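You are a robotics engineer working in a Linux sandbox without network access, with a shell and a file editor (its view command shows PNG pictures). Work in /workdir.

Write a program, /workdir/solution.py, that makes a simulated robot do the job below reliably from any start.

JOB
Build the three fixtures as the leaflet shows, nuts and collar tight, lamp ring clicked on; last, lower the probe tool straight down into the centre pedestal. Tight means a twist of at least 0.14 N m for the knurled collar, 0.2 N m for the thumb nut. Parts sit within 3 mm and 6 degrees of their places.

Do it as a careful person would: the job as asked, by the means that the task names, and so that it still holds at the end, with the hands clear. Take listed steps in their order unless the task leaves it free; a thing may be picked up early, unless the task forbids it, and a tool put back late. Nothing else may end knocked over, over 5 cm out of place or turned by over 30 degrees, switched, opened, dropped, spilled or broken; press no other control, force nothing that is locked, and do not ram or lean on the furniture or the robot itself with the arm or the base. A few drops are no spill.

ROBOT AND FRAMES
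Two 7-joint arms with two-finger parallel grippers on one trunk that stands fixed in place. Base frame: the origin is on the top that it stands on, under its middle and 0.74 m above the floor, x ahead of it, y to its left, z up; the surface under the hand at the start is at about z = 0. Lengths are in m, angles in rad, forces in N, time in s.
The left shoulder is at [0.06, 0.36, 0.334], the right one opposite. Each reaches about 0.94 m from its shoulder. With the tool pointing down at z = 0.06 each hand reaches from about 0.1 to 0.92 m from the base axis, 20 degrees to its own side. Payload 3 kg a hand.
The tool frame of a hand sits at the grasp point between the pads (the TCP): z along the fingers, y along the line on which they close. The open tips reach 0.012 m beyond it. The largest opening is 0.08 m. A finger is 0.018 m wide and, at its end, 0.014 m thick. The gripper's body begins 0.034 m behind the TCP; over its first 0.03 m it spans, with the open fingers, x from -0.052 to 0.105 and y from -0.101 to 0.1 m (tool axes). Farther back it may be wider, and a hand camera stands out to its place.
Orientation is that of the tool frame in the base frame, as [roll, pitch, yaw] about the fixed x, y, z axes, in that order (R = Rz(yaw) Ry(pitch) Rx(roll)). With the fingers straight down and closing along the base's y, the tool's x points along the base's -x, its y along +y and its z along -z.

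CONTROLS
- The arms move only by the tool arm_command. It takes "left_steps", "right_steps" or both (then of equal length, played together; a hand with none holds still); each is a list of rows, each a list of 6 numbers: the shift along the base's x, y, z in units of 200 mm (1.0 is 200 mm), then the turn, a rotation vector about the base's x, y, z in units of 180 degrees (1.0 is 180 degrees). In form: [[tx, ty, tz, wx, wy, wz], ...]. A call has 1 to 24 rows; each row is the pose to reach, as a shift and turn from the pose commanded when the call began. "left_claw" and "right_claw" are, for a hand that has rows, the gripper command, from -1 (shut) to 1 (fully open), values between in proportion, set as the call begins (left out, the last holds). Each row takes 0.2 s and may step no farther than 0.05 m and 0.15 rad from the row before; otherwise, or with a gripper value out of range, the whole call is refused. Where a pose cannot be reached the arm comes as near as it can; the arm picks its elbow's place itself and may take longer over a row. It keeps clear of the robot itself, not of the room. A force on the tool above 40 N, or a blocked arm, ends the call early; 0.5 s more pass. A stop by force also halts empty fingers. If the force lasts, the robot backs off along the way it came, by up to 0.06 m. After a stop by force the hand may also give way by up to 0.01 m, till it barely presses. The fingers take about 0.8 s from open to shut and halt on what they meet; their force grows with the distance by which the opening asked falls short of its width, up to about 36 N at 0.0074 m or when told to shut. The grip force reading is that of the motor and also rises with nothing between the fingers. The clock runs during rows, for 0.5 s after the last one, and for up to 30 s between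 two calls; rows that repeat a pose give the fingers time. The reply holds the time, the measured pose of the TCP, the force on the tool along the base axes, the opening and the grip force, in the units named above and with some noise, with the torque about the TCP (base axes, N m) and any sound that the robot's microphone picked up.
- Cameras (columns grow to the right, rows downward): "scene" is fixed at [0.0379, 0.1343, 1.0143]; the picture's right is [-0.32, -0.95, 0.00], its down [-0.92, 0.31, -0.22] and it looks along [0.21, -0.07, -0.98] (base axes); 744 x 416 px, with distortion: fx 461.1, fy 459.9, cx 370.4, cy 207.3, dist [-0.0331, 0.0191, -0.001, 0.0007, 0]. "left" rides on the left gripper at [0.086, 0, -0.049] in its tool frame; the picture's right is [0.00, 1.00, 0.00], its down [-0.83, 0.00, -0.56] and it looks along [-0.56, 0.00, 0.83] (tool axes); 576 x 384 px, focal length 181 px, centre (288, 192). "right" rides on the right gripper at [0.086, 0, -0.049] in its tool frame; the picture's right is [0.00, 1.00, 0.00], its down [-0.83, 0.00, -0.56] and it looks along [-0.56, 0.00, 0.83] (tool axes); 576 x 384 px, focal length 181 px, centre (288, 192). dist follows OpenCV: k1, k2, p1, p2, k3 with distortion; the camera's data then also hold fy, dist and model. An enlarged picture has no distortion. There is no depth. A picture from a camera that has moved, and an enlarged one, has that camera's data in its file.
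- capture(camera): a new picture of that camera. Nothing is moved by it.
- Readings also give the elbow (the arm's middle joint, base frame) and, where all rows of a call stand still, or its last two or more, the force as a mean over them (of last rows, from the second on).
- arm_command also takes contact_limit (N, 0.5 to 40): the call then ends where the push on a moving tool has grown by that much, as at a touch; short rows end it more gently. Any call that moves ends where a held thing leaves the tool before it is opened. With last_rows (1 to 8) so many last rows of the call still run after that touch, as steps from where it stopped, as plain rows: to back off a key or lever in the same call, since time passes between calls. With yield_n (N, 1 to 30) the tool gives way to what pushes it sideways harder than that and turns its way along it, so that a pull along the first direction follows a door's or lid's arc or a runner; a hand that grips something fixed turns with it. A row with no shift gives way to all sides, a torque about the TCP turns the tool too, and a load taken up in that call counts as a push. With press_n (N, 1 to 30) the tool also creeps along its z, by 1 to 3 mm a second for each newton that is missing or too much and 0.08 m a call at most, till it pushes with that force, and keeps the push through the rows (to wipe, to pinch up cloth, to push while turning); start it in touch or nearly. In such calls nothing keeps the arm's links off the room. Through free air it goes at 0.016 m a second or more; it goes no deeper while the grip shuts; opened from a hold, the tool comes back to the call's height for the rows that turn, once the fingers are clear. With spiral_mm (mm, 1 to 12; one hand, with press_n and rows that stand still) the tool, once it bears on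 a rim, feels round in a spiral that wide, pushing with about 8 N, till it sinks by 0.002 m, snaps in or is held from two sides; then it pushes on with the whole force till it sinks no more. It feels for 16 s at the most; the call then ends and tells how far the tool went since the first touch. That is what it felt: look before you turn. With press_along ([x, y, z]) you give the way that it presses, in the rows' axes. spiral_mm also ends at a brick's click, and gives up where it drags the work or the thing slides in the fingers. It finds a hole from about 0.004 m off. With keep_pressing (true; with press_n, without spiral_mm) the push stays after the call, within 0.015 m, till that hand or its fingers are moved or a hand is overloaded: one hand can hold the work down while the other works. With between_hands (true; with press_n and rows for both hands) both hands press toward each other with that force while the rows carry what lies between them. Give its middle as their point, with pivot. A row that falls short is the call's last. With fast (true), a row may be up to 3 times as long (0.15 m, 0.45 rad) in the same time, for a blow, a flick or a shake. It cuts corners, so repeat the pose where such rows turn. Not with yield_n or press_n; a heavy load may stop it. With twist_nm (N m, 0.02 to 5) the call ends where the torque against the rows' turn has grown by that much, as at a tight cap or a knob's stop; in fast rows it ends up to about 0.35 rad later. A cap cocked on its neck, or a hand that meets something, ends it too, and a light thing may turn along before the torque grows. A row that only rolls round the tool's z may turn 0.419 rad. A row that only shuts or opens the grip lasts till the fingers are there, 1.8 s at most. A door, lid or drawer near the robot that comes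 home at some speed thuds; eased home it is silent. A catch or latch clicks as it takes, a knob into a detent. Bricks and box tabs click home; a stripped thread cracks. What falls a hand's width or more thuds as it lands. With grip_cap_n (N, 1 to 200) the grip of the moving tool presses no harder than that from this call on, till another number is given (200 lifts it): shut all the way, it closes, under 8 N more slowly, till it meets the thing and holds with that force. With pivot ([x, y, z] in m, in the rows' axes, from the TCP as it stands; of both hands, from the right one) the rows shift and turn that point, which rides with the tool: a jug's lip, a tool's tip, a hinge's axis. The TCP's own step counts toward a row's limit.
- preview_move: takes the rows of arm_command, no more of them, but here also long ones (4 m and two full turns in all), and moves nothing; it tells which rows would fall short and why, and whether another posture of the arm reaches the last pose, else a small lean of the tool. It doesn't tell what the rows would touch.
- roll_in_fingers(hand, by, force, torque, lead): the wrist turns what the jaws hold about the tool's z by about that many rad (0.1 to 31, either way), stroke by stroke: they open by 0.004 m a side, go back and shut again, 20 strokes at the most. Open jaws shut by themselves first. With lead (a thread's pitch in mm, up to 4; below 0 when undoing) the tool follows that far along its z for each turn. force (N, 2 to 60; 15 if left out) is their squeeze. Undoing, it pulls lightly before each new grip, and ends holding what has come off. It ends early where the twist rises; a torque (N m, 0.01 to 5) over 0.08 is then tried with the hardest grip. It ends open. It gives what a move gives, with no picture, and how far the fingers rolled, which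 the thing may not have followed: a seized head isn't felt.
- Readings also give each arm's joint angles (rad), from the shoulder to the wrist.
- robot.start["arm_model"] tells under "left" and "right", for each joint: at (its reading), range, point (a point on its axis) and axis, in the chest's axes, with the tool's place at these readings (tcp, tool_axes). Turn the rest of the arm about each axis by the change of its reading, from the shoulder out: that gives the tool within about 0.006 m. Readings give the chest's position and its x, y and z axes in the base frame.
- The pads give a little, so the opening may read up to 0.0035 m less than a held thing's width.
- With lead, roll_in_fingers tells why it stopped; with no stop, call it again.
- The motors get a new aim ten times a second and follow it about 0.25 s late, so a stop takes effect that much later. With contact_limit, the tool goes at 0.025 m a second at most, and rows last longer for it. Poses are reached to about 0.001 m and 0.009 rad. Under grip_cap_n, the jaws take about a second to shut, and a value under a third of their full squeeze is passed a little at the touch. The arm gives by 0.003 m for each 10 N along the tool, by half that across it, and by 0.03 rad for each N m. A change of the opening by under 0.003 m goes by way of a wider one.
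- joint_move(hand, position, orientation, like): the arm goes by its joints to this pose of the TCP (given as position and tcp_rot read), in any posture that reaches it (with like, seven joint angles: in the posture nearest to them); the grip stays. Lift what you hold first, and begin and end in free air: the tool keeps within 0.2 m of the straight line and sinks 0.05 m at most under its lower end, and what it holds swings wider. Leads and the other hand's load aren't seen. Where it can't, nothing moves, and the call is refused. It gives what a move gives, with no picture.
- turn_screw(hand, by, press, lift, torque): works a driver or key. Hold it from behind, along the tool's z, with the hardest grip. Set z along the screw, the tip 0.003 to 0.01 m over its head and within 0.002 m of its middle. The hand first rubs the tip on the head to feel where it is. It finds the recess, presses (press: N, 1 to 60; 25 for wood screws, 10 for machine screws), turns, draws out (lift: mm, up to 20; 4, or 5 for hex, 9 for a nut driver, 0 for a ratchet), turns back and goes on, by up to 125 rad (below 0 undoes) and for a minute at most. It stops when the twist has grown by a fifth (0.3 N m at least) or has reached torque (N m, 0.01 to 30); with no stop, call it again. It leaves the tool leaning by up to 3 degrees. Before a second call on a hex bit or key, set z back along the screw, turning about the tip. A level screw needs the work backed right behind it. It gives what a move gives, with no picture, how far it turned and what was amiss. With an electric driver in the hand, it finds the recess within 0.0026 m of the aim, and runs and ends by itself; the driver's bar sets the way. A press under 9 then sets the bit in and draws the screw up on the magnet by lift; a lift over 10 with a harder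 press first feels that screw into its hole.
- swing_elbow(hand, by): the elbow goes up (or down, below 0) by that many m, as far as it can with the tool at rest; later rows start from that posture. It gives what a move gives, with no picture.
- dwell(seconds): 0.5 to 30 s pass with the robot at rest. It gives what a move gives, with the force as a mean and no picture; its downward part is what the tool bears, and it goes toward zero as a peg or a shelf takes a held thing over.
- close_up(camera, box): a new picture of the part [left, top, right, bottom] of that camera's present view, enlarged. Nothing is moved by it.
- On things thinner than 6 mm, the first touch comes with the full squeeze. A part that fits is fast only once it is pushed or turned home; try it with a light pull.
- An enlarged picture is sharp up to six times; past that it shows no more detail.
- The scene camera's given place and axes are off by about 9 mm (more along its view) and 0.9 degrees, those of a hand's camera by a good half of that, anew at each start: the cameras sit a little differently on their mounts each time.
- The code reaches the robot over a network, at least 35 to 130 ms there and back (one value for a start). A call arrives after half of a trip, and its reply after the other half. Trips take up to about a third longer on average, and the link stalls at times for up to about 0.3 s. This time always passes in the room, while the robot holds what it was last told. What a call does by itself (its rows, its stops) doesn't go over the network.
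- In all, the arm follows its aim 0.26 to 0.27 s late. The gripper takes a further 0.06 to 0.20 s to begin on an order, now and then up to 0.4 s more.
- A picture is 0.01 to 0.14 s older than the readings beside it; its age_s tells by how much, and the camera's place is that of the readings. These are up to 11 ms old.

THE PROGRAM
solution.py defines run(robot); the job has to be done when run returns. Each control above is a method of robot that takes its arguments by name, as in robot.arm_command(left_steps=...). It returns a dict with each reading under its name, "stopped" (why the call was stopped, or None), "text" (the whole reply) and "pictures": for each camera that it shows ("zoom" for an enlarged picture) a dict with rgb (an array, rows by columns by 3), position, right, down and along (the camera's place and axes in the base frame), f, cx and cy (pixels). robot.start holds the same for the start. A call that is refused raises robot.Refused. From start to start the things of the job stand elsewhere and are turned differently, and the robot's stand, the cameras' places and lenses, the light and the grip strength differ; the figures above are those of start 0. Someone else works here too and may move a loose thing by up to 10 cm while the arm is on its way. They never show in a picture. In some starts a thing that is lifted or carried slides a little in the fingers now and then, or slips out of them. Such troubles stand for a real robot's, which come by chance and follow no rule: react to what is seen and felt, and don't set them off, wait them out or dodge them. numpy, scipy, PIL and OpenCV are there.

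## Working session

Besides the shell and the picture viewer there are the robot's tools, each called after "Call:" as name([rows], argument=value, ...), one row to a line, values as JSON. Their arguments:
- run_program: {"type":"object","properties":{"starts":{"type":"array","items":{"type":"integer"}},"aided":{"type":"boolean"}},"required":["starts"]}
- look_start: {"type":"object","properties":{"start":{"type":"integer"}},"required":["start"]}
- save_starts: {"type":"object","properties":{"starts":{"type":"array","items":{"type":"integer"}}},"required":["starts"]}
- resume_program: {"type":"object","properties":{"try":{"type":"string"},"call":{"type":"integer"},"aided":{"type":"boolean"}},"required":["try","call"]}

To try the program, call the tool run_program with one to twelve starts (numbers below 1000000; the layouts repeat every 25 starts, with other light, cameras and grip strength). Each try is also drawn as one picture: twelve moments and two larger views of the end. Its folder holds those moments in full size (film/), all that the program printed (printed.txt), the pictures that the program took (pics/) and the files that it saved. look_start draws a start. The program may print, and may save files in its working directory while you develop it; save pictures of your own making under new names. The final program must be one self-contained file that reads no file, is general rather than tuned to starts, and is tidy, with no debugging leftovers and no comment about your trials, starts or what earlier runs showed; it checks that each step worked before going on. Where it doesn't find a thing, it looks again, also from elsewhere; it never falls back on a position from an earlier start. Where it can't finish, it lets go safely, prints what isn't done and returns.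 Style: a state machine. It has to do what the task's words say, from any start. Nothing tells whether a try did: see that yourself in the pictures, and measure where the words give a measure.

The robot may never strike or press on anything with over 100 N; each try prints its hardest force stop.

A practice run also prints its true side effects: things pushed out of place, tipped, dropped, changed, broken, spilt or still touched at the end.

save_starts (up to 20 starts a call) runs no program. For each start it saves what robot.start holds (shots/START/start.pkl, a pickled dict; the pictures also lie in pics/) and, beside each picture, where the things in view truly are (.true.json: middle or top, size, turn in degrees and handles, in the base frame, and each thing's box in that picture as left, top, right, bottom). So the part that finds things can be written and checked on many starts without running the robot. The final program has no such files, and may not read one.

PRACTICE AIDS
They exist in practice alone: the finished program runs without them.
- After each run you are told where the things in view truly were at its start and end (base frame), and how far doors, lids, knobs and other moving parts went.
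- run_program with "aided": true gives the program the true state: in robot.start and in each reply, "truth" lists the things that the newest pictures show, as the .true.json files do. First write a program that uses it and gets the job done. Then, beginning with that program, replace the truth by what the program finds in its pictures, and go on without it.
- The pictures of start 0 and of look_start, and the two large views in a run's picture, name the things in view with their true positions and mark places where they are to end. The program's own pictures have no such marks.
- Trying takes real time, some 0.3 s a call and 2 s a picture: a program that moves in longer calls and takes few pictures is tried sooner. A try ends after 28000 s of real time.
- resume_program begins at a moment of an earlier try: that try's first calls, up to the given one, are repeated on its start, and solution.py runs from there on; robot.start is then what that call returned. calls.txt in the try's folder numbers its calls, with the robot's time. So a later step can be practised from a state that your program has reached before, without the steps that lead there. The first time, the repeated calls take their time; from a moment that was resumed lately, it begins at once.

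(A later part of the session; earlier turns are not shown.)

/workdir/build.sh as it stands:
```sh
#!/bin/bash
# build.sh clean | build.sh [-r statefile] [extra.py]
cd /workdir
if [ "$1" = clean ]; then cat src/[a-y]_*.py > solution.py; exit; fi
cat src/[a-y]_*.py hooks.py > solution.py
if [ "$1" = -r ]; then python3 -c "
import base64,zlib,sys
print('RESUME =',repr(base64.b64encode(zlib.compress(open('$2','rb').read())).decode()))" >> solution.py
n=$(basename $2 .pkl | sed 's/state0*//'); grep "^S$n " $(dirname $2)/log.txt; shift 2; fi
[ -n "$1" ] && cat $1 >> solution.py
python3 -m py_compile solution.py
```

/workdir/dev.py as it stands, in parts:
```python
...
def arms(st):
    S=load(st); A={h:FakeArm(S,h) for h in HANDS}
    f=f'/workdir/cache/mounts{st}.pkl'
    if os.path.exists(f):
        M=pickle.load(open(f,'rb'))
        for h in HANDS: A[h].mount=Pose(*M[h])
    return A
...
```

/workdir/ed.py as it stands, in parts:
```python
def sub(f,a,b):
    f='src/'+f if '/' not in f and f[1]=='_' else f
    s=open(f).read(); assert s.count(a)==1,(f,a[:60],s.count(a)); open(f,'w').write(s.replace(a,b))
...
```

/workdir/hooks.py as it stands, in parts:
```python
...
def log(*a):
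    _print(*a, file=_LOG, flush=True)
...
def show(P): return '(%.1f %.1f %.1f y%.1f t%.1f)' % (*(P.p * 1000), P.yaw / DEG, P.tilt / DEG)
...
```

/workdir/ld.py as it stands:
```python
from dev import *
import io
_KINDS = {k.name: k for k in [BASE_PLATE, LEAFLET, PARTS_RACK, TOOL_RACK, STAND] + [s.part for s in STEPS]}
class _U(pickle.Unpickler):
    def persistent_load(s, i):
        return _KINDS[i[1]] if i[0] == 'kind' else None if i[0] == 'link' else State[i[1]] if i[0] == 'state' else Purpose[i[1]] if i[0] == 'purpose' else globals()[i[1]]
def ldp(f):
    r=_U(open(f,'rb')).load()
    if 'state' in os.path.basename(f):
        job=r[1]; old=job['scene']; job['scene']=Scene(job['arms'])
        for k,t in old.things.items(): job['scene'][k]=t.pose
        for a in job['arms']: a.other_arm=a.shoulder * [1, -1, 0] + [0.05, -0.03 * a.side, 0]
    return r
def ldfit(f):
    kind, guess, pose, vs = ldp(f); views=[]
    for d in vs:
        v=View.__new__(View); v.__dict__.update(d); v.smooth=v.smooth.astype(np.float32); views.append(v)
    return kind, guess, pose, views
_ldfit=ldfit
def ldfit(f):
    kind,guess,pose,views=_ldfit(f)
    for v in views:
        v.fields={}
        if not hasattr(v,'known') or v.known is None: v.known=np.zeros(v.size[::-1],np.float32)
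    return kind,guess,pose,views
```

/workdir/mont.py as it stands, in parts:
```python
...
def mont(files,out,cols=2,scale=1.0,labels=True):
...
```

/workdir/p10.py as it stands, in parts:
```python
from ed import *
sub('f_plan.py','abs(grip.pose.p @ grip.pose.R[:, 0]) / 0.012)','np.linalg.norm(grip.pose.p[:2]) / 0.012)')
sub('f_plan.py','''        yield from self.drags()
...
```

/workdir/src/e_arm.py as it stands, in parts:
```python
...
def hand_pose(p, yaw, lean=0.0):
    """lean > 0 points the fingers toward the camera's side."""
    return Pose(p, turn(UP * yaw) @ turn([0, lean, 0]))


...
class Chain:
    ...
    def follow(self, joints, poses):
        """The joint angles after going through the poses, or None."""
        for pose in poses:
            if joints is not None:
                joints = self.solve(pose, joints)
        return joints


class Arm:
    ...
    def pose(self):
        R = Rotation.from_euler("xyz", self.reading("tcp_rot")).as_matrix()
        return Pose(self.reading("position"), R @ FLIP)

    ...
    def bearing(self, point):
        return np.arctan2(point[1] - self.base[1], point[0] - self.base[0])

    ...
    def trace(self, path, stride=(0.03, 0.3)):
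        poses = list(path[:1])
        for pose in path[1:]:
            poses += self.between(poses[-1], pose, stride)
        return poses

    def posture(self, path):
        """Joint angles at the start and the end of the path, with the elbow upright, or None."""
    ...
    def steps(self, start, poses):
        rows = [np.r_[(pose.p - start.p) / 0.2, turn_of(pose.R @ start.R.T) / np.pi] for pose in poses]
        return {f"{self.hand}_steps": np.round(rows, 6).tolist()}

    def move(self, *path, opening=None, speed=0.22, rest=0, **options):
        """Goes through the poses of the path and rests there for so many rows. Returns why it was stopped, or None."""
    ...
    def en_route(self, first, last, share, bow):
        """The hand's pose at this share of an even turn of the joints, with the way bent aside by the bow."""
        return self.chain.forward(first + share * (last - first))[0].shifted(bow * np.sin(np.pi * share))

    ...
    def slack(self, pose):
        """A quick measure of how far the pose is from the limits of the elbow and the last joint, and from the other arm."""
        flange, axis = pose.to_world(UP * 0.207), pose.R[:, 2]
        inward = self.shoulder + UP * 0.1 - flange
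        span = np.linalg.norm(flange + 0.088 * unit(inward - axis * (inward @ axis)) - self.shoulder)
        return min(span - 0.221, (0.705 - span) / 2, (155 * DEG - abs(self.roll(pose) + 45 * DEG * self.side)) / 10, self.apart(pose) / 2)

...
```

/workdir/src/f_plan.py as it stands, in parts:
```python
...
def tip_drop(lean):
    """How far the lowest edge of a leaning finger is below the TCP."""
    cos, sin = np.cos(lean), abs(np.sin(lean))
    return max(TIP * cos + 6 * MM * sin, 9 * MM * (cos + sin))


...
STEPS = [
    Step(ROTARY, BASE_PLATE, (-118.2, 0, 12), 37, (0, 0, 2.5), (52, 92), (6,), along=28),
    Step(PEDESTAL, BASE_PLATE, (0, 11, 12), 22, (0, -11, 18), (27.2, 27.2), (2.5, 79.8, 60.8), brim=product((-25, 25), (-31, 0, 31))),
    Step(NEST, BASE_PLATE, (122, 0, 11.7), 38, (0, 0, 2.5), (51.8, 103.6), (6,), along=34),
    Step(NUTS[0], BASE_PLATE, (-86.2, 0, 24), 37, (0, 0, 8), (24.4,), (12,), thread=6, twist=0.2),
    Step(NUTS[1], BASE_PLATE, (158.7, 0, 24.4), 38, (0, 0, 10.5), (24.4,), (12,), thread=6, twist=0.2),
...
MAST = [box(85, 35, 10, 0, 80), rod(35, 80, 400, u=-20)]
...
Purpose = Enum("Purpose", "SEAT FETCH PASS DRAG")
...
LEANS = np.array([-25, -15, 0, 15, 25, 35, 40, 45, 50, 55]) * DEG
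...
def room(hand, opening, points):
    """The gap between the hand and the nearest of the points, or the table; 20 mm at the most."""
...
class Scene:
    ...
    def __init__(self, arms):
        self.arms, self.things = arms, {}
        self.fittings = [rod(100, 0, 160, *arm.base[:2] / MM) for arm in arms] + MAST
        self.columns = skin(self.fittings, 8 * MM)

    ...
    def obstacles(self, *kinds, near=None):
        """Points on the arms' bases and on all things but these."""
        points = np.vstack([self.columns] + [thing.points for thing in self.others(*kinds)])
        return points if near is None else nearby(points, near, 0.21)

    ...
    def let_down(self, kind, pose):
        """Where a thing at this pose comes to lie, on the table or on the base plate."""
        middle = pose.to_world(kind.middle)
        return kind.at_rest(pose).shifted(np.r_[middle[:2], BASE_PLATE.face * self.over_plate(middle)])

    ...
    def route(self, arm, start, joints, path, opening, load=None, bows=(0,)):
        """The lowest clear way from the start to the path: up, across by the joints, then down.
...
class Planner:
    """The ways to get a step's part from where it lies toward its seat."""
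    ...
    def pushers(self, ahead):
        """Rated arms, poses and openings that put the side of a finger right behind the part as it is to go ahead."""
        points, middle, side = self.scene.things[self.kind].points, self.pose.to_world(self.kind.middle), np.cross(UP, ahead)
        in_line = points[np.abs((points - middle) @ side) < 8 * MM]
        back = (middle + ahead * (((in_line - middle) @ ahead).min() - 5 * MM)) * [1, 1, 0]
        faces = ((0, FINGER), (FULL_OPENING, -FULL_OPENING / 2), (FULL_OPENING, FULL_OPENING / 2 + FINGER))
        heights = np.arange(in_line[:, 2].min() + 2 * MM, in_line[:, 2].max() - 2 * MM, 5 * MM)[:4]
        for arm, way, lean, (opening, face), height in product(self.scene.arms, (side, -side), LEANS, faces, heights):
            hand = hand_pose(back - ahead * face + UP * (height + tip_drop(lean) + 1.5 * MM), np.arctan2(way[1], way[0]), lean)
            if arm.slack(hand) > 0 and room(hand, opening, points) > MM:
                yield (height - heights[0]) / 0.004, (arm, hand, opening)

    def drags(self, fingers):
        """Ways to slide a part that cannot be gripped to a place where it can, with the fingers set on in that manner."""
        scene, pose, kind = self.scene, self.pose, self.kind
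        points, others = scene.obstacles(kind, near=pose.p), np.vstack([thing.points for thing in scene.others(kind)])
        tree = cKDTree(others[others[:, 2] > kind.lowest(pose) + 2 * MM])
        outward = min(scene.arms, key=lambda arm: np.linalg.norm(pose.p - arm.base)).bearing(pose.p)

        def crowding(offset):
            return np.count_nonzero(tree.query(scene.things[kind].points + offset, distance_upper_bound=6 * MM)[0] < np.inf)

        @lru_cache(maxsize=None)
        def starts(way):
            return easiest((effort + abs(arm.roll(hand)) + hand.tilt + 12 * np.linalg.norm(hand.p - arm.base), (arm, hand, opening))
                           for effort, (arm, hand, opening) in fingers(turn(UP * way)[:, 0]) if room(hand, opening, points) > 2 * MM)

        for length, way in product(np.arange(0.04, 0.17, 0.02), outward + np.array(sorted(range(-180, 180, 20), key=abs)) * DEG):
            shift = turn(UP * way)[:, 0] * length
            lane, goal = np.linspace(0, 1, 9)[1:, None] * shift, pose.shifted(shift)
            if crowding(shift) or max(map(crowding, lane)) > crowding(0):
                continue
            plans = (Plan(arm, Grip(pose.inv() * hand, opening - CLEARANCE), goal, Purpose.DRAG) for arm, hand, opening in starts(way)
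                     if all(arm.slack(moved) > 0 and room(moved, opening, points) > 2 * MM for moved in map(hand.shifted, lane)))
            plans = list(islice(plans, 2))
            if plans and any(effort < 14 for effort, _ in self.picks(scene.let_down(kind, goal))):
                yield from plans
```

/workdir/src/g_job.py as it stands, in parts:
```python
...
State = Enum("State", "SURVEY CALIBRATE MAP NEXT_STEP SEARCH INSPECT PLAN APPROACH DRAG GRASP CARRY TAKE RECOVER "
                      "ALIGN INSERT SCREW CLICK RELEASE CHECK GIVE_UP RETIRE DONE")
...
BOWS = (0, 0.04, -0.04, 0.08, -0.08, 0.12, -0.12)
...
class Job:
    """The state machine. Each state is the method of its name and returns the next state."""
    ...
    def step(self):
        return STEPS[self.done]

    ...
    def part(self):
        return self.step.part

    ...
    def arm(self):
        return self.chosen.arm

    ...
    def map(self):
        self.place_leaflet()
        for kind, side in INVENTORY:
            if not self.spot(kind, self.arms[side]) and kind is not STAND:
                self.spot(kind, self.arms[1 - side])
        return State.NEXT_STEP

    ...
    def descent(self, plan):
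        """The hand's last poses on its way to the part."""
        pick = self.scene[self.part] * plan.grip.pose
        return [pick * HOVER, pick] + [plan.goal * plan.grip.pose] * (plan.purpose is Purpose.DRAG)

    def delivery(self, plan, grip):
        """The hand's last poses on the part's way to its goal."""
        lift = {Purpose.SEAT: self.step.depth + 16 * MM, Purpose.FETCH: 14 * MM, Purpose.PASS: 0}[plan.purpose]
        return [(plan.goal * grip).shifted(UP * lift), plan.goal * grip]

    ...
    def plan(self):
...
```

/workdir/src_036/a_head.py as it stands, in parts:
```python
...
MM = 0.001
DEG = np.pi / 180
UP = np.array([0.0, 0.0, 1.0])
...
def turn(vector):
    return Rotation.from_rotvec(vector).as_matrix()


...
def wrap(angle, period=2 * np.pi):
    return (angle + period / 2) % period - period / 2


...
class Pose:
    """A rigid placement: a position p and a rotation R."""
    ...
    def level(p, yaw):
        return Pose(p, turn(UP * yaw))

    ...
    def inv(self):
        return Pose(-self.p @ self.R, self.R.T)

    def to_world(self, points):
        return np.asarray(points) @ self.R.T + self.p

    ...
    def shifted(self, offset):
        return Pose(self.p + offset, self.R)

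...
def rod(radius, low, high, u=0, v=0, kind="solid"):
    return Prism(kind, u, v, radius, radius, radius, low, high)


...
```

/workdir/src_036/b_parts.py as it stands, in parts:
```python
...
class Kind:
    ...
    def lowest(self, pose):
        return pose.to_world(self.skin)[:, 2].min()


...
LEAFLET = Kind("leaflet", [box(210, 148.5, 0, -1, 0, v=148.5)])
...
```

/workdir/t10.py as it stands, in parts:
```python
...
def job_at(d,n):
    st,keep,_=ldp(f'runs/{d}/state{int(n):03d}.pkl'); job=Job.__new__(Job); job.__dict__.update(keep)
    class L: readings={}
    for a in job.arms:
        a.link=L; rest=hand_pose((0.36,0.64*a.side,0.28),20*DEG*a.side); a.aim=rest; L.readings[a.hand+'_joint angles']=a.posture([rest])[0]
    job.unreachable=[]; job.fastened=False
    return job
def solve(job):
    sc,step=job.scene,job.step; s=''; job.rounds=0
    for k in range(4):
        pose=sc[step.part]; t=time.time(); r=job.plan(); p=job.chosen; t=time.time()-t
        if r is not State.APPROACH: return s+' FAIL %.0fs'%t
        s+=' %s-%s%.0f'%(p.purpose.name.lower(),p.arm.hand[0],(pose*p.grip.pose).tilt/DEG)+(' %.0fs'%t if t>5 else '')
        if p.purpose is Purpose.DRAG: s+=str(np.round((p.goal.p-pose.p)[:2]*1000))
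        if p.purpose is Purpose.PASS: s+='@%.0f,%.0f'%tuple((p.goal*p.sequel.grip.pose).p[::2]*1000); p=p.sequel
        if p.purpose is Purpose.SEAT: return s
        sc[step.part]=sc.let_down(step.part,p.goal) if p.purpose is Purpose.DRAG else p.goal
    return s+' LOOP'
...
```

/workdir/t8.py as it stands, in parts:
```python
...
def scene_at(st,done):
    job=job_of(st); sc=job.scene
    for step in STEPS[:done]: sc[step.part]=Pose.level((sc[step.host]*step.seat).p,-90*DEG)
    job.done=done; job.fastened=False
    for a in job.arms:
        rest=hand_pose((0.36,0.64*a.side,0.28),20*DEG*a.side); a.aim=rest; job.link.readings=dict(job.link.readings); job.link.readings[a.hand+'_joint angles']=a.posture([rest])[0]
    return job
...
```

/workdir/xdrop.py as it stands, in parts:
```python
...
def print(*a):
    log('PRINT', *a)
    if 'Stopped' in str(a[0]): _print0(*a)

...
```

```bash
cd /workdir && cat > x1.py <<'E'
from t10 import *
for c in (('035_start7',343),('031_start6',184)):
  job=job_at(*c); sc=job.scene; pl=Planner(sc,job.step); pose=pl.pose; kind=pl.kind; step=pl.step
  print(show(pose), [ (k.name,show(t.pose)) for k,t in sc.things.items() if np.linalg.norm(t.pose.p-pose.p)<0.15])
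  pts=sc.obstacles(kind,near=pose.p); arm=sc.arms[0]
  for w in range(-100,101,20):
    ahead=turn(UP*(arm.bearing(pose.p)+w*DEG))[:,0]
    L=list(pl.pushers(ahead))
    r=sorted([(room(h,o,pts),a.slack(h),h,o) for e,(a,h,o) in L],key=lambda x:-x[0])
    print(w,len(L),[('%.1f %.1f'%(a*1000,b*1000),show(h),o) for a,b,h,o in r[:2]])
  for r in (0.12,0.13,0.14,0.15):
    for roll in (0,20,40):
      print(r,roll,['%d:%.0f/%.0f'%(l/DEG,1000*arm.slack(h),1000*room(h,.08,sc.columns)) for l in LEANS[2:] for h in [hand_pose(arm.base+[r,0,tip_drop(l)+.0035],roll*DEG,l)]])
E
python3 x1.py 2>&1 | head -70
```

```text
(177.9 383.8 0.0 yaw 0.0 tilt 0.0) [('lamp ring', '(177.9 383.8 0.0 yaw 0.0 tilt 0.0)')]
-100 11 [('10.9 19.5', '(176.1 453.9 21.3 yaw 1.4 tilt 45.0)', 0.08), ('6.4 21.8', '(176.1 453.9 16.3 yaw 1.4 tilt 45.0)', 0.08)]
-80 9 [('-1.6 29.2', '(186.5 361.6 21.3 yaw 21.4 tilt 50.0)', 0.08), ('-1.7 29.9', '(152.2 449.1 21.3 yaw 21.4 tilt 50.0)', 0.08)]
-60 5 [('-0.7 5.5', '(193.6 366.0 21.3 yaw 41.4 tilt 45.0)', 0.08), ('-1.2 24.3', '(193.6 366.0 21.3 yaw 41.4 tilt 50.0)', 0.08)]
-40 1 [('-7.8 12.1', '(198.7 372.4 21.3 yaw 61.4 tilt 50.0)', 0.08)]
-20 0 []
0 0 []
20 0 []
40 1 [('-7.5 12.1', '(192.7 402.3 21.3 yaw -38.6 tilt 50.0)', 0.08)]
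60 5 [('-0.3 5.5', '(185.4 406.3 21.3 yaw -18.6 tilt 45.0)', 0.08), ('-0.9 24.3', '(185.4 406.3 21.3 yaw -18.6 tilt 50.0)', 0.08)]
80 9 [('-2.1 29.8', '(179.6 313.6 21.3 yaw 1.4 tilt 50.0)', 0.08), ('-2.3 29.2', '(177.3 407.5 21.3 yaw 1.4 tilt 50.0)', 0.08)]
100 11 [('11.1 19.5', '(203.5 318.4 21.3 yaw 21.4 tilt 45.0)', 0.08), ('6.4 3.1', '(203.5 318.4 16.7 yaw 21.4 tilt 40.0)', 0.08)]
0.12 0 ['0:-105/-34', '14:-92/-7', '25:-64/-9', '35:-28/-8', '40:-9/-8', '45:10/-9', '50:30/-6', '55:50/-5']
0.12 20 ['0:-105/-34', '14:-93/-8', '25:-66/-9', '35:-31/-8', '40:-13/-8', '45:7/-9', '50:26/-6', '55:46/-5']
0.12 40 ['0:-105/-34', '14:-96/-24', '25:-72/-16', '35:-40/-9', '40:-23/-10', '45:-4/-9', '50:15/-3', '55:34/-5']
0.13 0 ['0:-102/-25', '14:-84/-9', '25:-55/-8', '35:-19/-9', '40:-0/-9', '45:19/-5', '50:39/1', '55:59/-5']
0.13 20 ['0:-102/-25', '14:-86/-10', '25:-58/-8', '35:-23/-8', '40:-4/-10', '45:15/-6', '50:35/1', '55:54/-5']
0.13 40 ['0:-102/-31', '14:-89/-17', '25:-65/-11', '35:-32/-8', '40:-15/-6', '45:4/-4', '50:23/-4', '55:42/-5']
0.14 0 ['0:-98/-15', '14:-77/-8', '25:-47/-9', '35:-11/-9', '40:9/-5', '45:28/2', '50:48/1', '55:68/-5']
0.14 20 ['0:-98/-15', '14:-79/-7', '25:-50/-9', '35:-14/-8', '40:5/-3', '45:24/1', '50:44/1', '55:63/-5']
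0.14 40 ['0:-98/-23', '14:-83/-11', '25:-57/-9', '35:-24/-2', '40:-6/-1', '45:12/1', '50:31/1', '55:50/-5']
0.15 0 ['0:-94/-7', '14:-69/-8', '25:-38/-8', '35:-2/-3', '40:18/3', '45:37/6', '50:57/1', '55:77/-5']
0.15 20 ['0:-94/-7', '14:-71/-10', '25:-41/-10', '35:-5/-2', '40:14/2', '45:33/6', '50:52/1', '55:72/-5']
0.15 40 ['0:-94/-16', '14:-75/-7', '25:-49/-4', '35:-16/3', '40:2/8', '45:20/6', '50:39/1', '55:58/-5']
(160.5 289.2 -0.1 yaw -0.0 tilt 0.0) [('blue ring', '(160.5 289.2 -0.1 yaw -0.0 tilt 0.0)')]
-100 11 [('11.3 23.1', '(212.9 341.3 21.2 yaw -45.1 tilt 45.0)', 0.08), ('11.2 6.8', '(212.9 341.3 16.5 yaw -45.1 tilt 40.0)', 0.08)]
-80 16 [('1.3 32.8', '(191.9 356.0 21.1 yaw -25.1 tilt 50.0)', 0.08), ('1.3 1.8', '(191.9 356.0 21.1 yaw -25.1 tilt 50.0)', 0.08)]
-60 8 [('-0.3 25.9', '(158.7 269.2 21.1 yaw -5.1 tilt 50.0)', 0.08), ('-0.3 4.7', '(158.7 269.2 21.1 yaw -5.1 tilt 50.0)', 0.08)]
-40 1 [('-6.2 13.1', '(165.7 269.7 21.1 yaw 14.9 tilt 50.0)', 0.08)]
-20 0 []
0 1 [('-28.5 3.2', '(177.0 277.6 21.1 yaw -125.1 tilt 50.0)', 0.08)]
20 6 [('-21.0 10.3', '(180.0 284.0 21.1 yaw -105.1 tilt 50.0)', 0.08), ('-24.7 2.0', '(180.0 284.0 16.5 yaw -105.1 tilt 40.0)', 0.08)]
40 18 [('-6.5 13.1', '(180.6 290.9 21.1 yaw -85.1 tilt 50.0)', 0.08), ('-6.5 8.1', '(180.6 290.9 21.1 yaw -85.1 tilt 50.0)', 0.08)]
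60 5 [('0.4 25.9', '(178.8 297.7 21.1 yaw -65.1 tilt 50.0)', 0.08), ('-0.6 7.0', '(178.8 297.7 21.2 yaw -65.1 tilt 45.0)', 0.08)]
80 11 [('0.7 32.9', '(108.2 237.1 21.1 yaw -45.1 tilt 50.0)', 0.08), ('-0.2 1.2', '(108.2 237.1 21.8 yaw 134.9 tilt 25.0)', 0.08)]
100 32 [('11.3 23.1', '(129.2 222.4 21.2 yaw -25.1 tilt 45.0)', 0.08), ('11.3 2.8', '(129.2 222.4 21.2 yaw -25.1 tilt 45.0)', 0.08)]
0.12 0 ['0:-105/-34', '14:-91/-7', '25:-63/-9', '35:-28/-8', '40:-9/-8', '45:11/-9', '50:30/-6', '55:50/-5']
0.12 20 ['0:-105/-34', '14:-93/-8', '25:-66/-9', '35:-31/-8', '40:-12/-8', '45:7/-9', '50:26/-6', '55:46/-5']
0.12 40 ['0:-105/-34', '14:-96/-24', '25:-72/-16', '35:-40/-9', '40:-22/-10', '45:-4/-9', '50:15/-3', '55:34/-5']
0.13 0 ['0:-102/-25', '14:-84/-9', '25:-55/-8', '35:-19/-9', '40:-0/-9', '45:19/-5', '50:39/1', '55:59/-5']
0.13 20 ['0:-102/-25', '14:-86/-10', '25:-58/-8', '35:-23/-8', '40:-4/-10', '45:15/-6', '50:35/1', '55:54/-5']
0.13 40 ['0:-102/-31', '14:-89/-17', '25:-65/-11', '35:-32/-8', '40:-14/-6', '45:4/-4', '50:23/-4', '55:42/-5']
0.14 0 ['0:-98/-15', '14:-77/-8', '25:-47/-9', '35:-11/-9', '40:9/-5', '45:28/2', '50:48/1', '55:68/-5']
0.14 20 ['0:-98/-15', '14:-78/-7', '25:-49/-9', '35:-14/-8', '40:5/-3', '45:24/1', '50:44/1', '55:63/-5']
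0.14 40 ['0:-98/-23', '14:-82/-11', '25:-57/-9', '35:-24/-2', '40:-6/-1', '45:12/1', '50:31/1', '55:50/-5']
0.15 0 ['0:-93/-7', '14:-69/-8', '25:-38/-8', '35:-2/-3', '40:18/3', '45:37/6', '50:57/1', '55:77/-5']
0.15 20 ['0:-93/-7', '14:-71/-10', '25:-41/-10', '35:-5/-2', '40:14/2', '45:33/6', '50:52/1', '55:72/-5']
0.15 40 ['0:-93/-16', '14:-75/-7', '25:-49/-4', '35:-16/3', '40:2/8', '45:20/6', '50:39/1', '55:58/-5']
```

```bash
cd /workdir && cat > x.py <<'E'
def run(robot):
    job = Job(robot); arm = job.arms[0]
    top = hand_pose(arm.base + [0.25, 0, 0.15], 0, 40 * DEG)
    arm.move(top, rest=2)
    for bearing in (0, -40):
      for lean, roll in ((35, 0), (40, 0), (45, 0), (45, 30), (50, 0), (-15, -180), (-25, -180), (-30, -180)):
        z = tip_drop(lean * DEG) + 0.003
        def at(r, z): return hand_pose(arm.base + turn(UP * bearing * DEG) @ [r, 0, z], (bearing + roll) * DEG, lean * DEG)
        way = arm.trace([arm.aim, at(0.24, 0.1), at(0.2, z)], (0.2, 0.8))[1:]
        rs = np.arange(0.165, 0.089, -0.005)
        t = job.link.robot.preview_move(**arm.steps(arm.aim, way + [at(r, z) for r in rs]))["text"]
        log(bearing, lean, roll, 'first', len(way) + 1, t[:420].replace('\n', ' | '))
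E
./build.sh x.py
```

```text
(no output)
```

Call:
run_program(starts=[7])

```text
start 7: the program ran to its end; ended at 4 s after 17 calls; force stops 0; side effects: none; picture: runs/037_start7/film.png
truly, at the start (base frame, m): rotary base middle [0.267, 0.237, 0.009], turned -90.0 degrees; steel plate middle [0.347, 0.206, 0.011], turned -91.0 degrees; chrome barrel middle [0.405, 0.288, 0.022], turned -90.0 degrees; blue ring middle [0.144, 0.238, 0.005], turned -102.0 degrees; brass core middle [0.405, 0.246, 0.02], turned -90.0 degrees; trial key tool middle [0.405, -0.325, 0.056], turned -90.0 degrees; pedestal block middle [0.293, -0.416, 0.02], turned -111.0 degrees; green cell middle [0.311, 0.366, 0.013], turned -97.0 degrees; spring contact middle [0.405, 0.204, 0.024], turned -90.0 degrees; pedestal barrel middle [0.405, 0.162, 0.035], turned -90.0 degrees; trial probe tool middle [0.405, -0.269, 0.047], turned -90.0 degrees; nest base middle [0.185, -0.333, 0.006], turned -84.0 degrees; reader housing middle [0.319, -0.294, 0.007], turned -96.0 degrees; trial stylus tool middle [0.405, -0.381, 0.047], turned -90.0 degrees; knurled collar middle [0.322, 0.32, 0.007], turned -55.0 degrees; lamp ring middle [0.179, 0.384, 0.005], turned -117.0 degrees
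truly, at the end (base frame, m): rotary base middle [0.267, 0.237, 0.009], turned -90.0 degrees; steel plate middle [0.347, 0.206, 0.011], turned -91.0 degrees; chrome barrel middle [0.405, 0.288, 0.022], turned -90.0 degrees; blue ring middle [0.144, 0.238, 0.005], turned -102.0 degrees; brass core middle [0.405, 0.246, 0.02], turned -90.0 degrees; trial key tool middle [0.405, -0.325, 0.056], turned -90.0 degrees; pedestal block middle [0.293, -0.416, 0.02], turned -111.0 degrees; green cell middle [0.311, 0.366, 0.013], turned -97.0 degrees; spring contact middle [0.405, 0.204, 0.024], turned -90.0 degrees; pedestal barrel middle [0.405, 0.162, 0.035], turned -90.0 degrees; trial probe tool middle [0.405, -0.269, 0.047], turned -90.0 degrees; nest base middle [0.185, -0.333, 0.006], turned -84.0 degrees; reader housing middle [0.319, -0.294, 0.007], turned -96.0 degrees; trial stylus tool middle [0.405, -0.381, 0.047], turned -90.0 degrees; knurled collar middle [0.322, 0.32, 0.007], turned -55.0 degrees; lamp ring middle [0.179, 0.384, 0.005], turned -117.0 degrees
```

```bash
cd /workdir && cat runs/037_start7/log.txt | cut -c1-460
```

```text
   #1 t2 l9   -> (309.9 358.0 149.1 y0.0 t39.9) o80.0 F[0.2, -0.2, 0.6] T[0.0, -0.03, -0.02] q[-0.0,-0.1,0.0,2.7,0.0,1.2,0.0] 
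0 35 0 first 3 left hand would fall short: row 7, 8, 9, 10, 11, 12, 13, 14, 15, 16, 17, 18 (row 7: the arm would meet the robot's body; short by 0.007 m and 0.0 rad; no clear posture reaches the last pose from here)
0 40 0 first 3 left hand would fall short: row 8, 9, 10, 11, 12, 13, 14, 15, 16, 17, 18 (row 8: the arm would meet the robot's body; short by 0.004 m and 0.0 rad; no clear posture reaches the last pose from here; it does with the tool turned by [0.0, 0.524, 0.0] rad about the base axes)
0 45 0 first 3 left hand would fall short: row 10, 11, 12, 13, 14, 15, 16, 17, 18 (row 10: the arm would meet the robot's body; short by 0.004 m and 0.0 rad; no clear posture reaches the last pose from here; it does with the tool turned by [0.0, 0.524, 0.0] rad about the base axes)
0 45 30 first 3 left hand would fall short: row 10, 11, 12, 13, 14, 15, 16, 17, 18 (row 10: the arm would meet the robot's body; short by 0.006 m and 0.0 rad; no clear posture reaches the last pose from here; it does with the tool turned by [-0.262, 0.454, 0.0] rad about the base axes)
0 50 0 first 3 left hand would fall short: row 12, 13, 14, 15, 16, 17, 18 (row 12: the arm would meet the robot's body; short by 0.005 m and 0.0 rad; no clear posture reaches the last pose from here; it does with the tool turned by [-0.244, 0.367, 0.279] rad about the base axes)
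0 -15 -180 first 7 left hand would fall short: row 3, 4, 5, 6, 7, 8, 9, 10, 11, 12, 13, 14, 15, 16, 17, 18, 19, 20, 21, 22 (row 3: the arm would meet the robot's body; short by 0.01 m and 0.646 rad; no clear posture reaches the last pose from here)
0 -25 -180 first 7 left hand would fall short: row 2, 3, 4, 5, 6, 7, 8, 9, 10, 11, 12, 13, 14, 15, 16, 17, 18, 19, 20, 21, 22 (row 2: the arm would meet the robot's body; short by 0.001 m and 0.087 rad; no clear posture reaches the last pose from here)
0 -30 -180 first 7 left hand would fall short: row 2, 3, 4, 5, 6, 7, 8, 9, 10, 11, 12, 13, 14, 15, 16, 17, 18, 19, 20, 21, 22 (row 2: the arm would meet the robot's body; short by 0.002 m and 0.122 rad; no clear posture reaches the last pose from here; it does with the tool turned by [0.0, 0.524, 0.0] rad about the base axes)
-40 35 0 first 3 left hand would fall short: row 6, 7, 8, 9, 10, 11, 12, 13, 14, 15, 16, 17, 18 (row 6: the arm would meet the robot's body; short by 0.004 m and 0.0 rad; no clear posture reaches the last pose from here)
-40 40 0 first 3 left hand would fall short: row 8, 9, 10, 11, 12, 13, 14, 15, 16, 17, 18 (row 8: the arm would meet the robot's body; short by 0.006 m and 0.0 rad; no clear posture reaches the last pose from here)
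-40 45 0 first 3 left hand would fall short: row 10, 11, 12, 13, 14, 15, 16, 17, 18 (row 10: the arm would meet the robot's body; short by 0.007 m and 0.0 rad; no clear posture reaches the last pose from here; it does with the tool turned by [0.332, 0.401, 0.0] rad about the base axes)
-40 45 30 first 3 left hand would fall short: row 9, 10, 11, 12, 13, 14, 15, 16, 17, 18 (row 9: the arm would meet the robot's body; short by 0.004 m and 0.0 rad; no clear posture reaches the last pose from here)
-40 50 0 first 3 left hand would fall short: row 11, 12, 13, 14, 15, 16, 17, 18 (row 11: the arm would meet the robot's body; short by 0.004 m and 0.0 rad; no clear posture reaches the last pose from here; it does with the tool turned by [0.052, 0.436, 0.279] rad about the base axes)
-40 -15 -180 first 8 left hand would fall short: row 3, 4, 5, 7, 8, 9, 10, 11, 12, 13, 14, 15, 16, 17, 18, 19, 20, 21, 22, 23 (row 3: joint 2, 4 at its end (1 is at the shoulder); short by 0.006 m and 0.14 rad; no clear posture reaches the last pose from here)
-40 -25 -180 first 8 left hand would fall short: row 3, 4, 5, 8, 9, 10, 11, 12, 13, 14, 15, 16, 17, 18, 19, 20, 21, 22, 23 (row 3: joint 2, 4 at its end (1 is at the shoulder); short by 0.01 m and 0.227 rad; no clear posture reaches the last pose from here)
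-40 -30 -180 first 8 left hand would fall short: row 3, 4, 5, 6, 7, 8, 9, 10, 11, 12, 13, 14, 15, 16, 17, 18, 19, 20, 21, 22, 23 (row 3: joint 2, 4 at its end (1 is at the shoulder); short by 0.011 m and 0.262 rad; no clear posture reaches the last pose from here)
```

```bash
cd /workdir && cat > p11.py <<'E'
from ed import *
sub('f_plan.py','[rod(100, 0, 160, *arm.base[:2] / MM) for arm in arms] + MAST','[rod(*size, *arm.base[:2] / MM) for arm in arms for size in ((103, 0, 98), (96, 98, 160))] + MAST')
sub('f_plan.py','''        heights = np.arange(in_line[:, 2].min() + 2 * MM, in_line[:, 2].max() - 2 * MM, 5 * MM)[:4]
        for arm, way, lean, (opening, face), height in product(self.scene.arms, (side, -side), LEANS, faces, heights):
            hand = hand_pose(back - ahead * face + UP * (height + tip_drop(lean) + 1.5 * MM), np.arctan2(way[1], way[0]), lean)
            if arm.slack(hand) > 0 and room(hand, opening, points) > MM:
                yield (height - heights[0]) / 0.004, (arm, hand, opening)
''','''        low, high = in_line[:, 2].min(), in_line[:, 2].max()
        rises = [rise * MM for rise in (2, 4, 8, 14) if rise * MM < high - low - 2.5 * MM]
        for arm, way, lean, (opening, face), rise in product(self.scene.arms, (side, -side), LEANS, faces, rises):
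            tip = back - ahead * face + way * 2.5 * MM * np.sign(lean) + UP * (low + rise)
            hand = hand_pose(tip + UP * (tip_drop(lean) + 1.5 * MM), np.arctan2(way[1], way[0]), lean)
            if arm.slack(hand) > 0 and room(hand, opening, points) > MM:
                yield rise / 0.004, (arm, hand, opening)
''')
sub('f_plan.py','range(-180, 180, 20), key=abs)) * DEG','range(-180, 180, 15), key=abs)) * DEG')
E
python3 p11.py && sed -i "s/s+=str(np.round((p.goal.p-pose.p)\[:2\]\*1000))/s+=str(np.round((p.goal.p-pose.p)[:2]*1000))+('o%d'%round(p.grip.width*1000+8))+(' press' if room(p.grip.pose.shifted(UP),p.grip.width+CLEARANCE,step.part.skin+UP)<0.001 else '')/" t10.py && time python3 t10.py 035_start7:343 031_start6:184 031_start0:188 035_start7:47 033_start8:133 035_start10:421 035_start7:98
```

```text
035_start7:343 lamp ring (177.9 383.8 4.8 yaw 0.0 tilt 0.0)  drag-l50[ 27. -54.]o80 fetch-l45 seat-l0
031_start6:184 blue ring (160.5 289.2 4.4 yaw -0.0 tilt 0.0)  drag-l50[-14. -38.]o80 fetch-l45 seat-l0
031_start0:188 blue ring (185.2 321.9 4.4 yaw 0.0 tilt 0.0)  drag-l45[  9. -39.]o80 fetch-l40 seat-l0
035_start7:47 nest base (184.7 -332.6 6.3 yaw -83.8 tilt 0.0)  drag-r50[ 3. 60.]o0 press fetch-r40 seat-l0
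first thumb nut: there is no way to grip it
033_start8:133 first thumb nut (440.4 173.7 11.1 yaw 117.0 tilt 54.5)  FAIL 4s
035_start10:421 probe tool (414.7 -216.3 9.4 yaw -141.8 tilt 90.5)  drag-r0[80.  4.]o80 fetch-r45 pass-r0@350,190
first thumb nut: there is no way to grip it
035_start7:98 first thumb nut (435.0 220.8 11.6 yaw 52.9 tilt 89.9)  FAIL 1s
real	0m26.881s
user	0m26.548s
sys	0m0.284s
```

```bash
cd /workdir && cat > x1.py <<'E'
from t10 import *
# how many poses at all reach the trapped nuts (random 6-DOF sampling)
rng=np.random.default_rng(0)
for c in (('035_start7',98),('033_start8',133)):
  job=job_at(*c); sc=job.scene; pl=Planner(sc,job.step); pose=pl.pose; kind=pl.kind
  mid=pose.to_world(kind.middle); print(mid, [ (k.name,show(t.pose)) for k,t in sc.things.items() if np.linalg.norm(t.pose.p-pose.p)<0.11 or k is LEAFLET])
  pts=sc.obstacles(kind,near=pose.p); own=sc.things[kind].points; found=[]; t=time.time()
  while time.time()-t<40:
    yaw,lean,roll=rng.uniform(-np.pi,np.pi),rng.uniform(-0.5,0.9),rng.uniform(-.35,.35); o=rng.choice([0,0.04,0.08]); s=rng.choice([-1,1]); a=rng.uniform(-np.pi,np.pi)
    tip=mid*[1,1,0]+np.array([np.cos(a),np.sin(a),0])*rng.uniform(0.018,0.028)+UP*rng.uniform(0.003,0.016)
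    h=hand_pose(tip,yaw,lean)*Pose((0,0,0),turn([roll,0,0]))*Pose((0,s*(o/2+0.007),0.012))
    arms=[x.hand[0] for x in sc.arms if x.slack(h)>0]
    if arms and room(h,o,own)>0.001 and room(h,o,pts)>0.002:
        d=-np.array([np.cos(a),np.sin(a),0]); L=0
        while L<0.16 and room(h.shifted(d*(L+0.01)),o,pts)>0.002: L+=0.01
        found.append((L,round(wrap(a+np.pi)/DEG),round(wrap(yaw-a-np.pi)/DEG),round(lean/DEG),round(roll/DEG),o,s,round(tip[2]*1000),arms))
  print(len(found)); [print(f) for f in sorted(found,reverse=True)[:14]]
E
python3 x1.py 2>&1 | head -70
```

```text
[0.43 0.22 0.01] [('leaflet', '(489.0 67.9 0.1 yaw -80.3 tilt 61.8)'), ('parts rack', '(403.6 225.1 0.0 yaw -90.0 tilt 0.1)'), ('chrome barrel', '(403.6 288.1 4.0 yaw -90.0 tilt 0.1)'), ('brass core', '(403.6 246.1 4.0 yaw -90.0 tilt 0.1)'), ('spring contact', '(403.6 204.1 4.0 yaw -90.0 tilt 0.1)'), ('pedestal barrel', '(403.6 162.1 4.0 yaw -90.0 tilt 0.1)'), ('steel plate', '(346.3 204.4 0.9 yaw 91.8 tilt 17.1)'), ('plate stand', '(328.3 212.2 -0.0 yaw 90.0 tilt 0.0)'), ('first thumb nut', '(428.3 225.9 11.6 yaw 52.9 tilt 89.9)')]
26
(0.03, -99, -11, 17, 4, np.float64(0.08), np.int64(-1), 13, ['l', 'r'])
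(0.02, 139, 96, 19, 1, np.float64(0.08), np.int64(-1), 12, ['l', 'r'])
(0.02, 134, -76, -11, -7, np.float64(0.08), np.int64(1), 14, ['l', 'r'])
(0.02, -90, -40, 21, -9, np.float64(0.08), np.int64(-1), 14, ['l', 'r'])
(0.02, -91, 107, -4, -5, np.float64(0.04), np.int64(-1), 11, ['l', 'r'])
(0.02, -105, 124, -6, 13, np.float64(0.08), np.int64(1), 14, ['l', 'r'])
(0.01, -8, -121, -4, -8, np.float64(0.08), np.int64(-1), 16, ['l', 'r'])
(0.01, -86, 91, -4, 2, np.float64(0.08), np.int64(1), 14, ['l', 'r'])
(0.01, -86, 86, 4, -19, np.float64(0.08), np.int64(-1), 15, ['l', 'r'])
(0.01, -93, 112, -10, 12, np.float64(0.0), np.int64(1), 15, ['l', 'r'])
(0.01, -101, 96, -13, -2, np.float64(0.08), np.int64(1), 12, ['l', 'r'])
(0.01, -109, 105, -13, 0, np.float64(0.08), np.int64(1), 14, ['l', 'r'])
(0.01, -109, -52, 15, 1, np.float64(0.08), np.int64(-1), 13, ['l', 'r'])
(0.01, -123, 146, -20, -4, np.float64(0.08), np.int64(1), 13, ['l', 'r'])
[0.44 0.17 0.01] [('leaflet', '(476.8 -42.8 0.1 yaw -85.5 tilt 62.0)'), ('parts rack', '(403.8 225.0 0.0 yaw -89.9 tilt 0.1)'), ('brass core', '(403.8 246.0 4.0 yaw -89.9 tilt 0.1)'), ('spring contact', '(403.9 204.0 4.0 yaw -89.9 tilt 0.1)'), ('pedestal barrel', '(403.9 162.0 4.0 yaw -89.9 tilt 0.1)'), ('first thumb nut', '(433.6 173.0 6.2 yaw 117.0 tilt 54.5)')]
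135
(0.03, -87, 89, 8, 6, np.float64(0.04), np.int64(1), 15, ['l', 'r'])
(0.03, -87, -144, 8, 19, np.float64(0.08), np.int64(1), 15, ['r'])
(0.02, -38, 7, 11, -13, np.float64(0.08), np.int64(-1), 16, ['l', 'r'])
(0.02, -74, 62, 2, -17, np.float64(0.08), np.int64(-1), 14, ['l', 'r'])
(0.02, -78, -165, 23, 9, np.float64(0.08), np.int64(1), 16, ['r'])
(0.02, -81, 17, -25, -16, np.float64(0.08), np.int64(-1), 8, ['l'])
(0.02, -84, 32, -6, -13, np.float64(0.08), np.int64(-1), 15, ['l', 'r'])
(0.02, -103, 97, 5, -19, np.float64(0.0), np.int64(1), 15, ['l', 'r'])
(0.02, -115, -106, 7, 15, np.float64(0.08), np.int64(1), 16, ['l', 'r'])
(0.02, -116, -127, 17, 15, np.float64(0.08), np.int64(1), 14, ['r'])
(0.02, -136, -91, 21, 17, np.float64(0.08), np.int64(1), 14, ['r'])
(0.01, -63, -20, -18, -17, np.float64(0.0), np.int64(1), 7, ['l'])
(0.01, -69, 170, 17, 17, np.float64(0.08), np.int64(1), 9, ['r'])
(0.01, -70, 21, -10, -15, np.float64(0.08), np.int64(-1), 15, ['l', 'r'])
```

```bash
cd /workdir && sed -i 's/product(np.arange(0.04, 0.17, 0.02), outward/product((0.06, 0.08, 0.04, 0.1, 0.13, 0.16), outward/' src/f_plan.py && cat > t11.py <<'E'
"""carry routes in normal layouts, drawn from above"""
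from t8 import *
from PIL import ImageDraw
ims=[]
for st in map(int,sys.argv[1:]):
    job=scene_at(st,0); sc=job.scene
    I=Image.new('RGB',(760,400),'white'); D=ImageDraw.Draw(I); px=lambda p:(380-p[1]*700,420-p[0]*700)
    for t in sc.things.values():
        for p in t.points[::3]: D.point(px(p),fill=(150,150,150) if p[2]<0.02 else (60,60,60))
    out=''
    for job.done,step in enumerate(STEPS):
        job.unreachable=[]; job.rounds=0; job.fastened=False
        for k in range(4):
            pose=sc[step.part]; r=job.plan(); p=job.chosen
            if r is not State.APPROACH: out+=' %s FAIL'%step.part.name[:5]; break
            if p.purpose is not Purpose.DRAG:
                pick=pose*p.grip.pose; held=p.grip.pose.inv(); j=p.arm.posture(job.descent(p))[1]; t0=time.time()
                rt=sc.route(p.arm,pick,j,job.delivery(p,p.grip.pose),p.grip.width,(step.part,held),BOWS)
                first=p.arm.chain.follow(j,p.arm.trace([pick]+rt.up))
                way=[p.arm.en_route(first,rt.joints_over,s,rt.bow)*held for s in np.linspace(0,1,25)]
                hs=[step.part.lowest(w) for w in way]
                D.line([px(w.p) for w in way],fill=tuple(int(x) for x in np.random.default_rng(job.done).integers(0,220,3)),width=2); D.text(px(way[8].p),'%s%d'%(step.part.name[:4],max(hs)*1000),fill=(200,0,0))
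                out+=' %s:%s%d/b%d'%(step.part.name[:5],p.arm.hand[0],max(hs)*1000,np.linalg.norm(rt.bow)*1000)
            if p.purpose is Purpose.SEAT: break
            sc[step.part]=sc.let_down(step.part,p.goal) if p.purpose is Purpose.DRAG else p.goal
        sc[step.part]=Pose.level((sc[step.host]*step.seat).p,-90*DEG)
    print(st,out,flush=True); ims.append(I)
mont(ims,'v/a.png',2)
E
time python3 t11.py 7 8 0 5
```

```text
7  rotar:r53/b40 pedes:r90/b120 pedes:l38/b40 nest :r49/b0 nest :l54/b0 first:l59/b80 secon:r24/b0 secon:l54/b0 chrom:l51/b40 steel:l44/b40 steel:l67/b40 brass:l68/b40 blue :r47/b0 blue :l76/b0 sprin:l67/b119 green:r42/b40 pedes:l78/b0 knurl:r110/b0 lamp :l24/b0 lamp :l109/b40 reade:r61/b40 reade:r60/b0 key t:r91/b40 stylu:r72/b79 probe:r112/b0
8  rotar:r53/b0 pedes:r24/b80 pedes:r108/b0 nest :l48/b0 nest :l54/b80 first:l60/b80 secon:r71/b0 secon:l54/b0 chrom:l51/b40 steel:l67/b0 brass:l68/b40 blue :r76/b0 sprin:l67/b120 green:l24/b0 green:l74/b0 pedes:l78/b0 knurl:r110/b0 lamp :l109/b0 reade:r62/b80 reade:r96/b40 key t:r91/b40 stylu:r72/b80 probe:r112/b0
0  rotar:r53/b0 pedes:r62/b80 pedes:r108/b40 nest :l54/b80 first:l60/b80 secon:r95/b120 secon:l54/b0 chrom:l51/b40 steel:l43/b40 steel:l67/b40 brass:l68/b40 blue :l36/b80 blue :l76/b0 sprin:l67/b120 green:l43/b0 pedes:l78/b0 knurl:r110/b0 lamp :l13/b0 lamp :l109/b0 reade:r23/b80 reade:r110/b0 key t:r104/b40 stylu:r96/b0 probe:r112/b0
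5  rotar:r53/b79 pedes:r107/b0 pedes:r37/b0 nest :l54/b39 first:l52/b80 secon:r47/b0 secon:l54/b0 chrom:l51/b40 steel:r67/b40 brass:l68/b40 blue :l24/b0 blue :l76/b0 sprin:l67/b120 green:r42/b0 pedes:l78/b0 knurl:r111/b0 lamp :l14/b0 lamp :l109/b40 reade:r62/b80 reade:r60/b80 key t:r91/b40 stylu:r72/b80 probe:r112/b0
real	1m32.936s
user	1m32.669s
sys	0m0.172s
```

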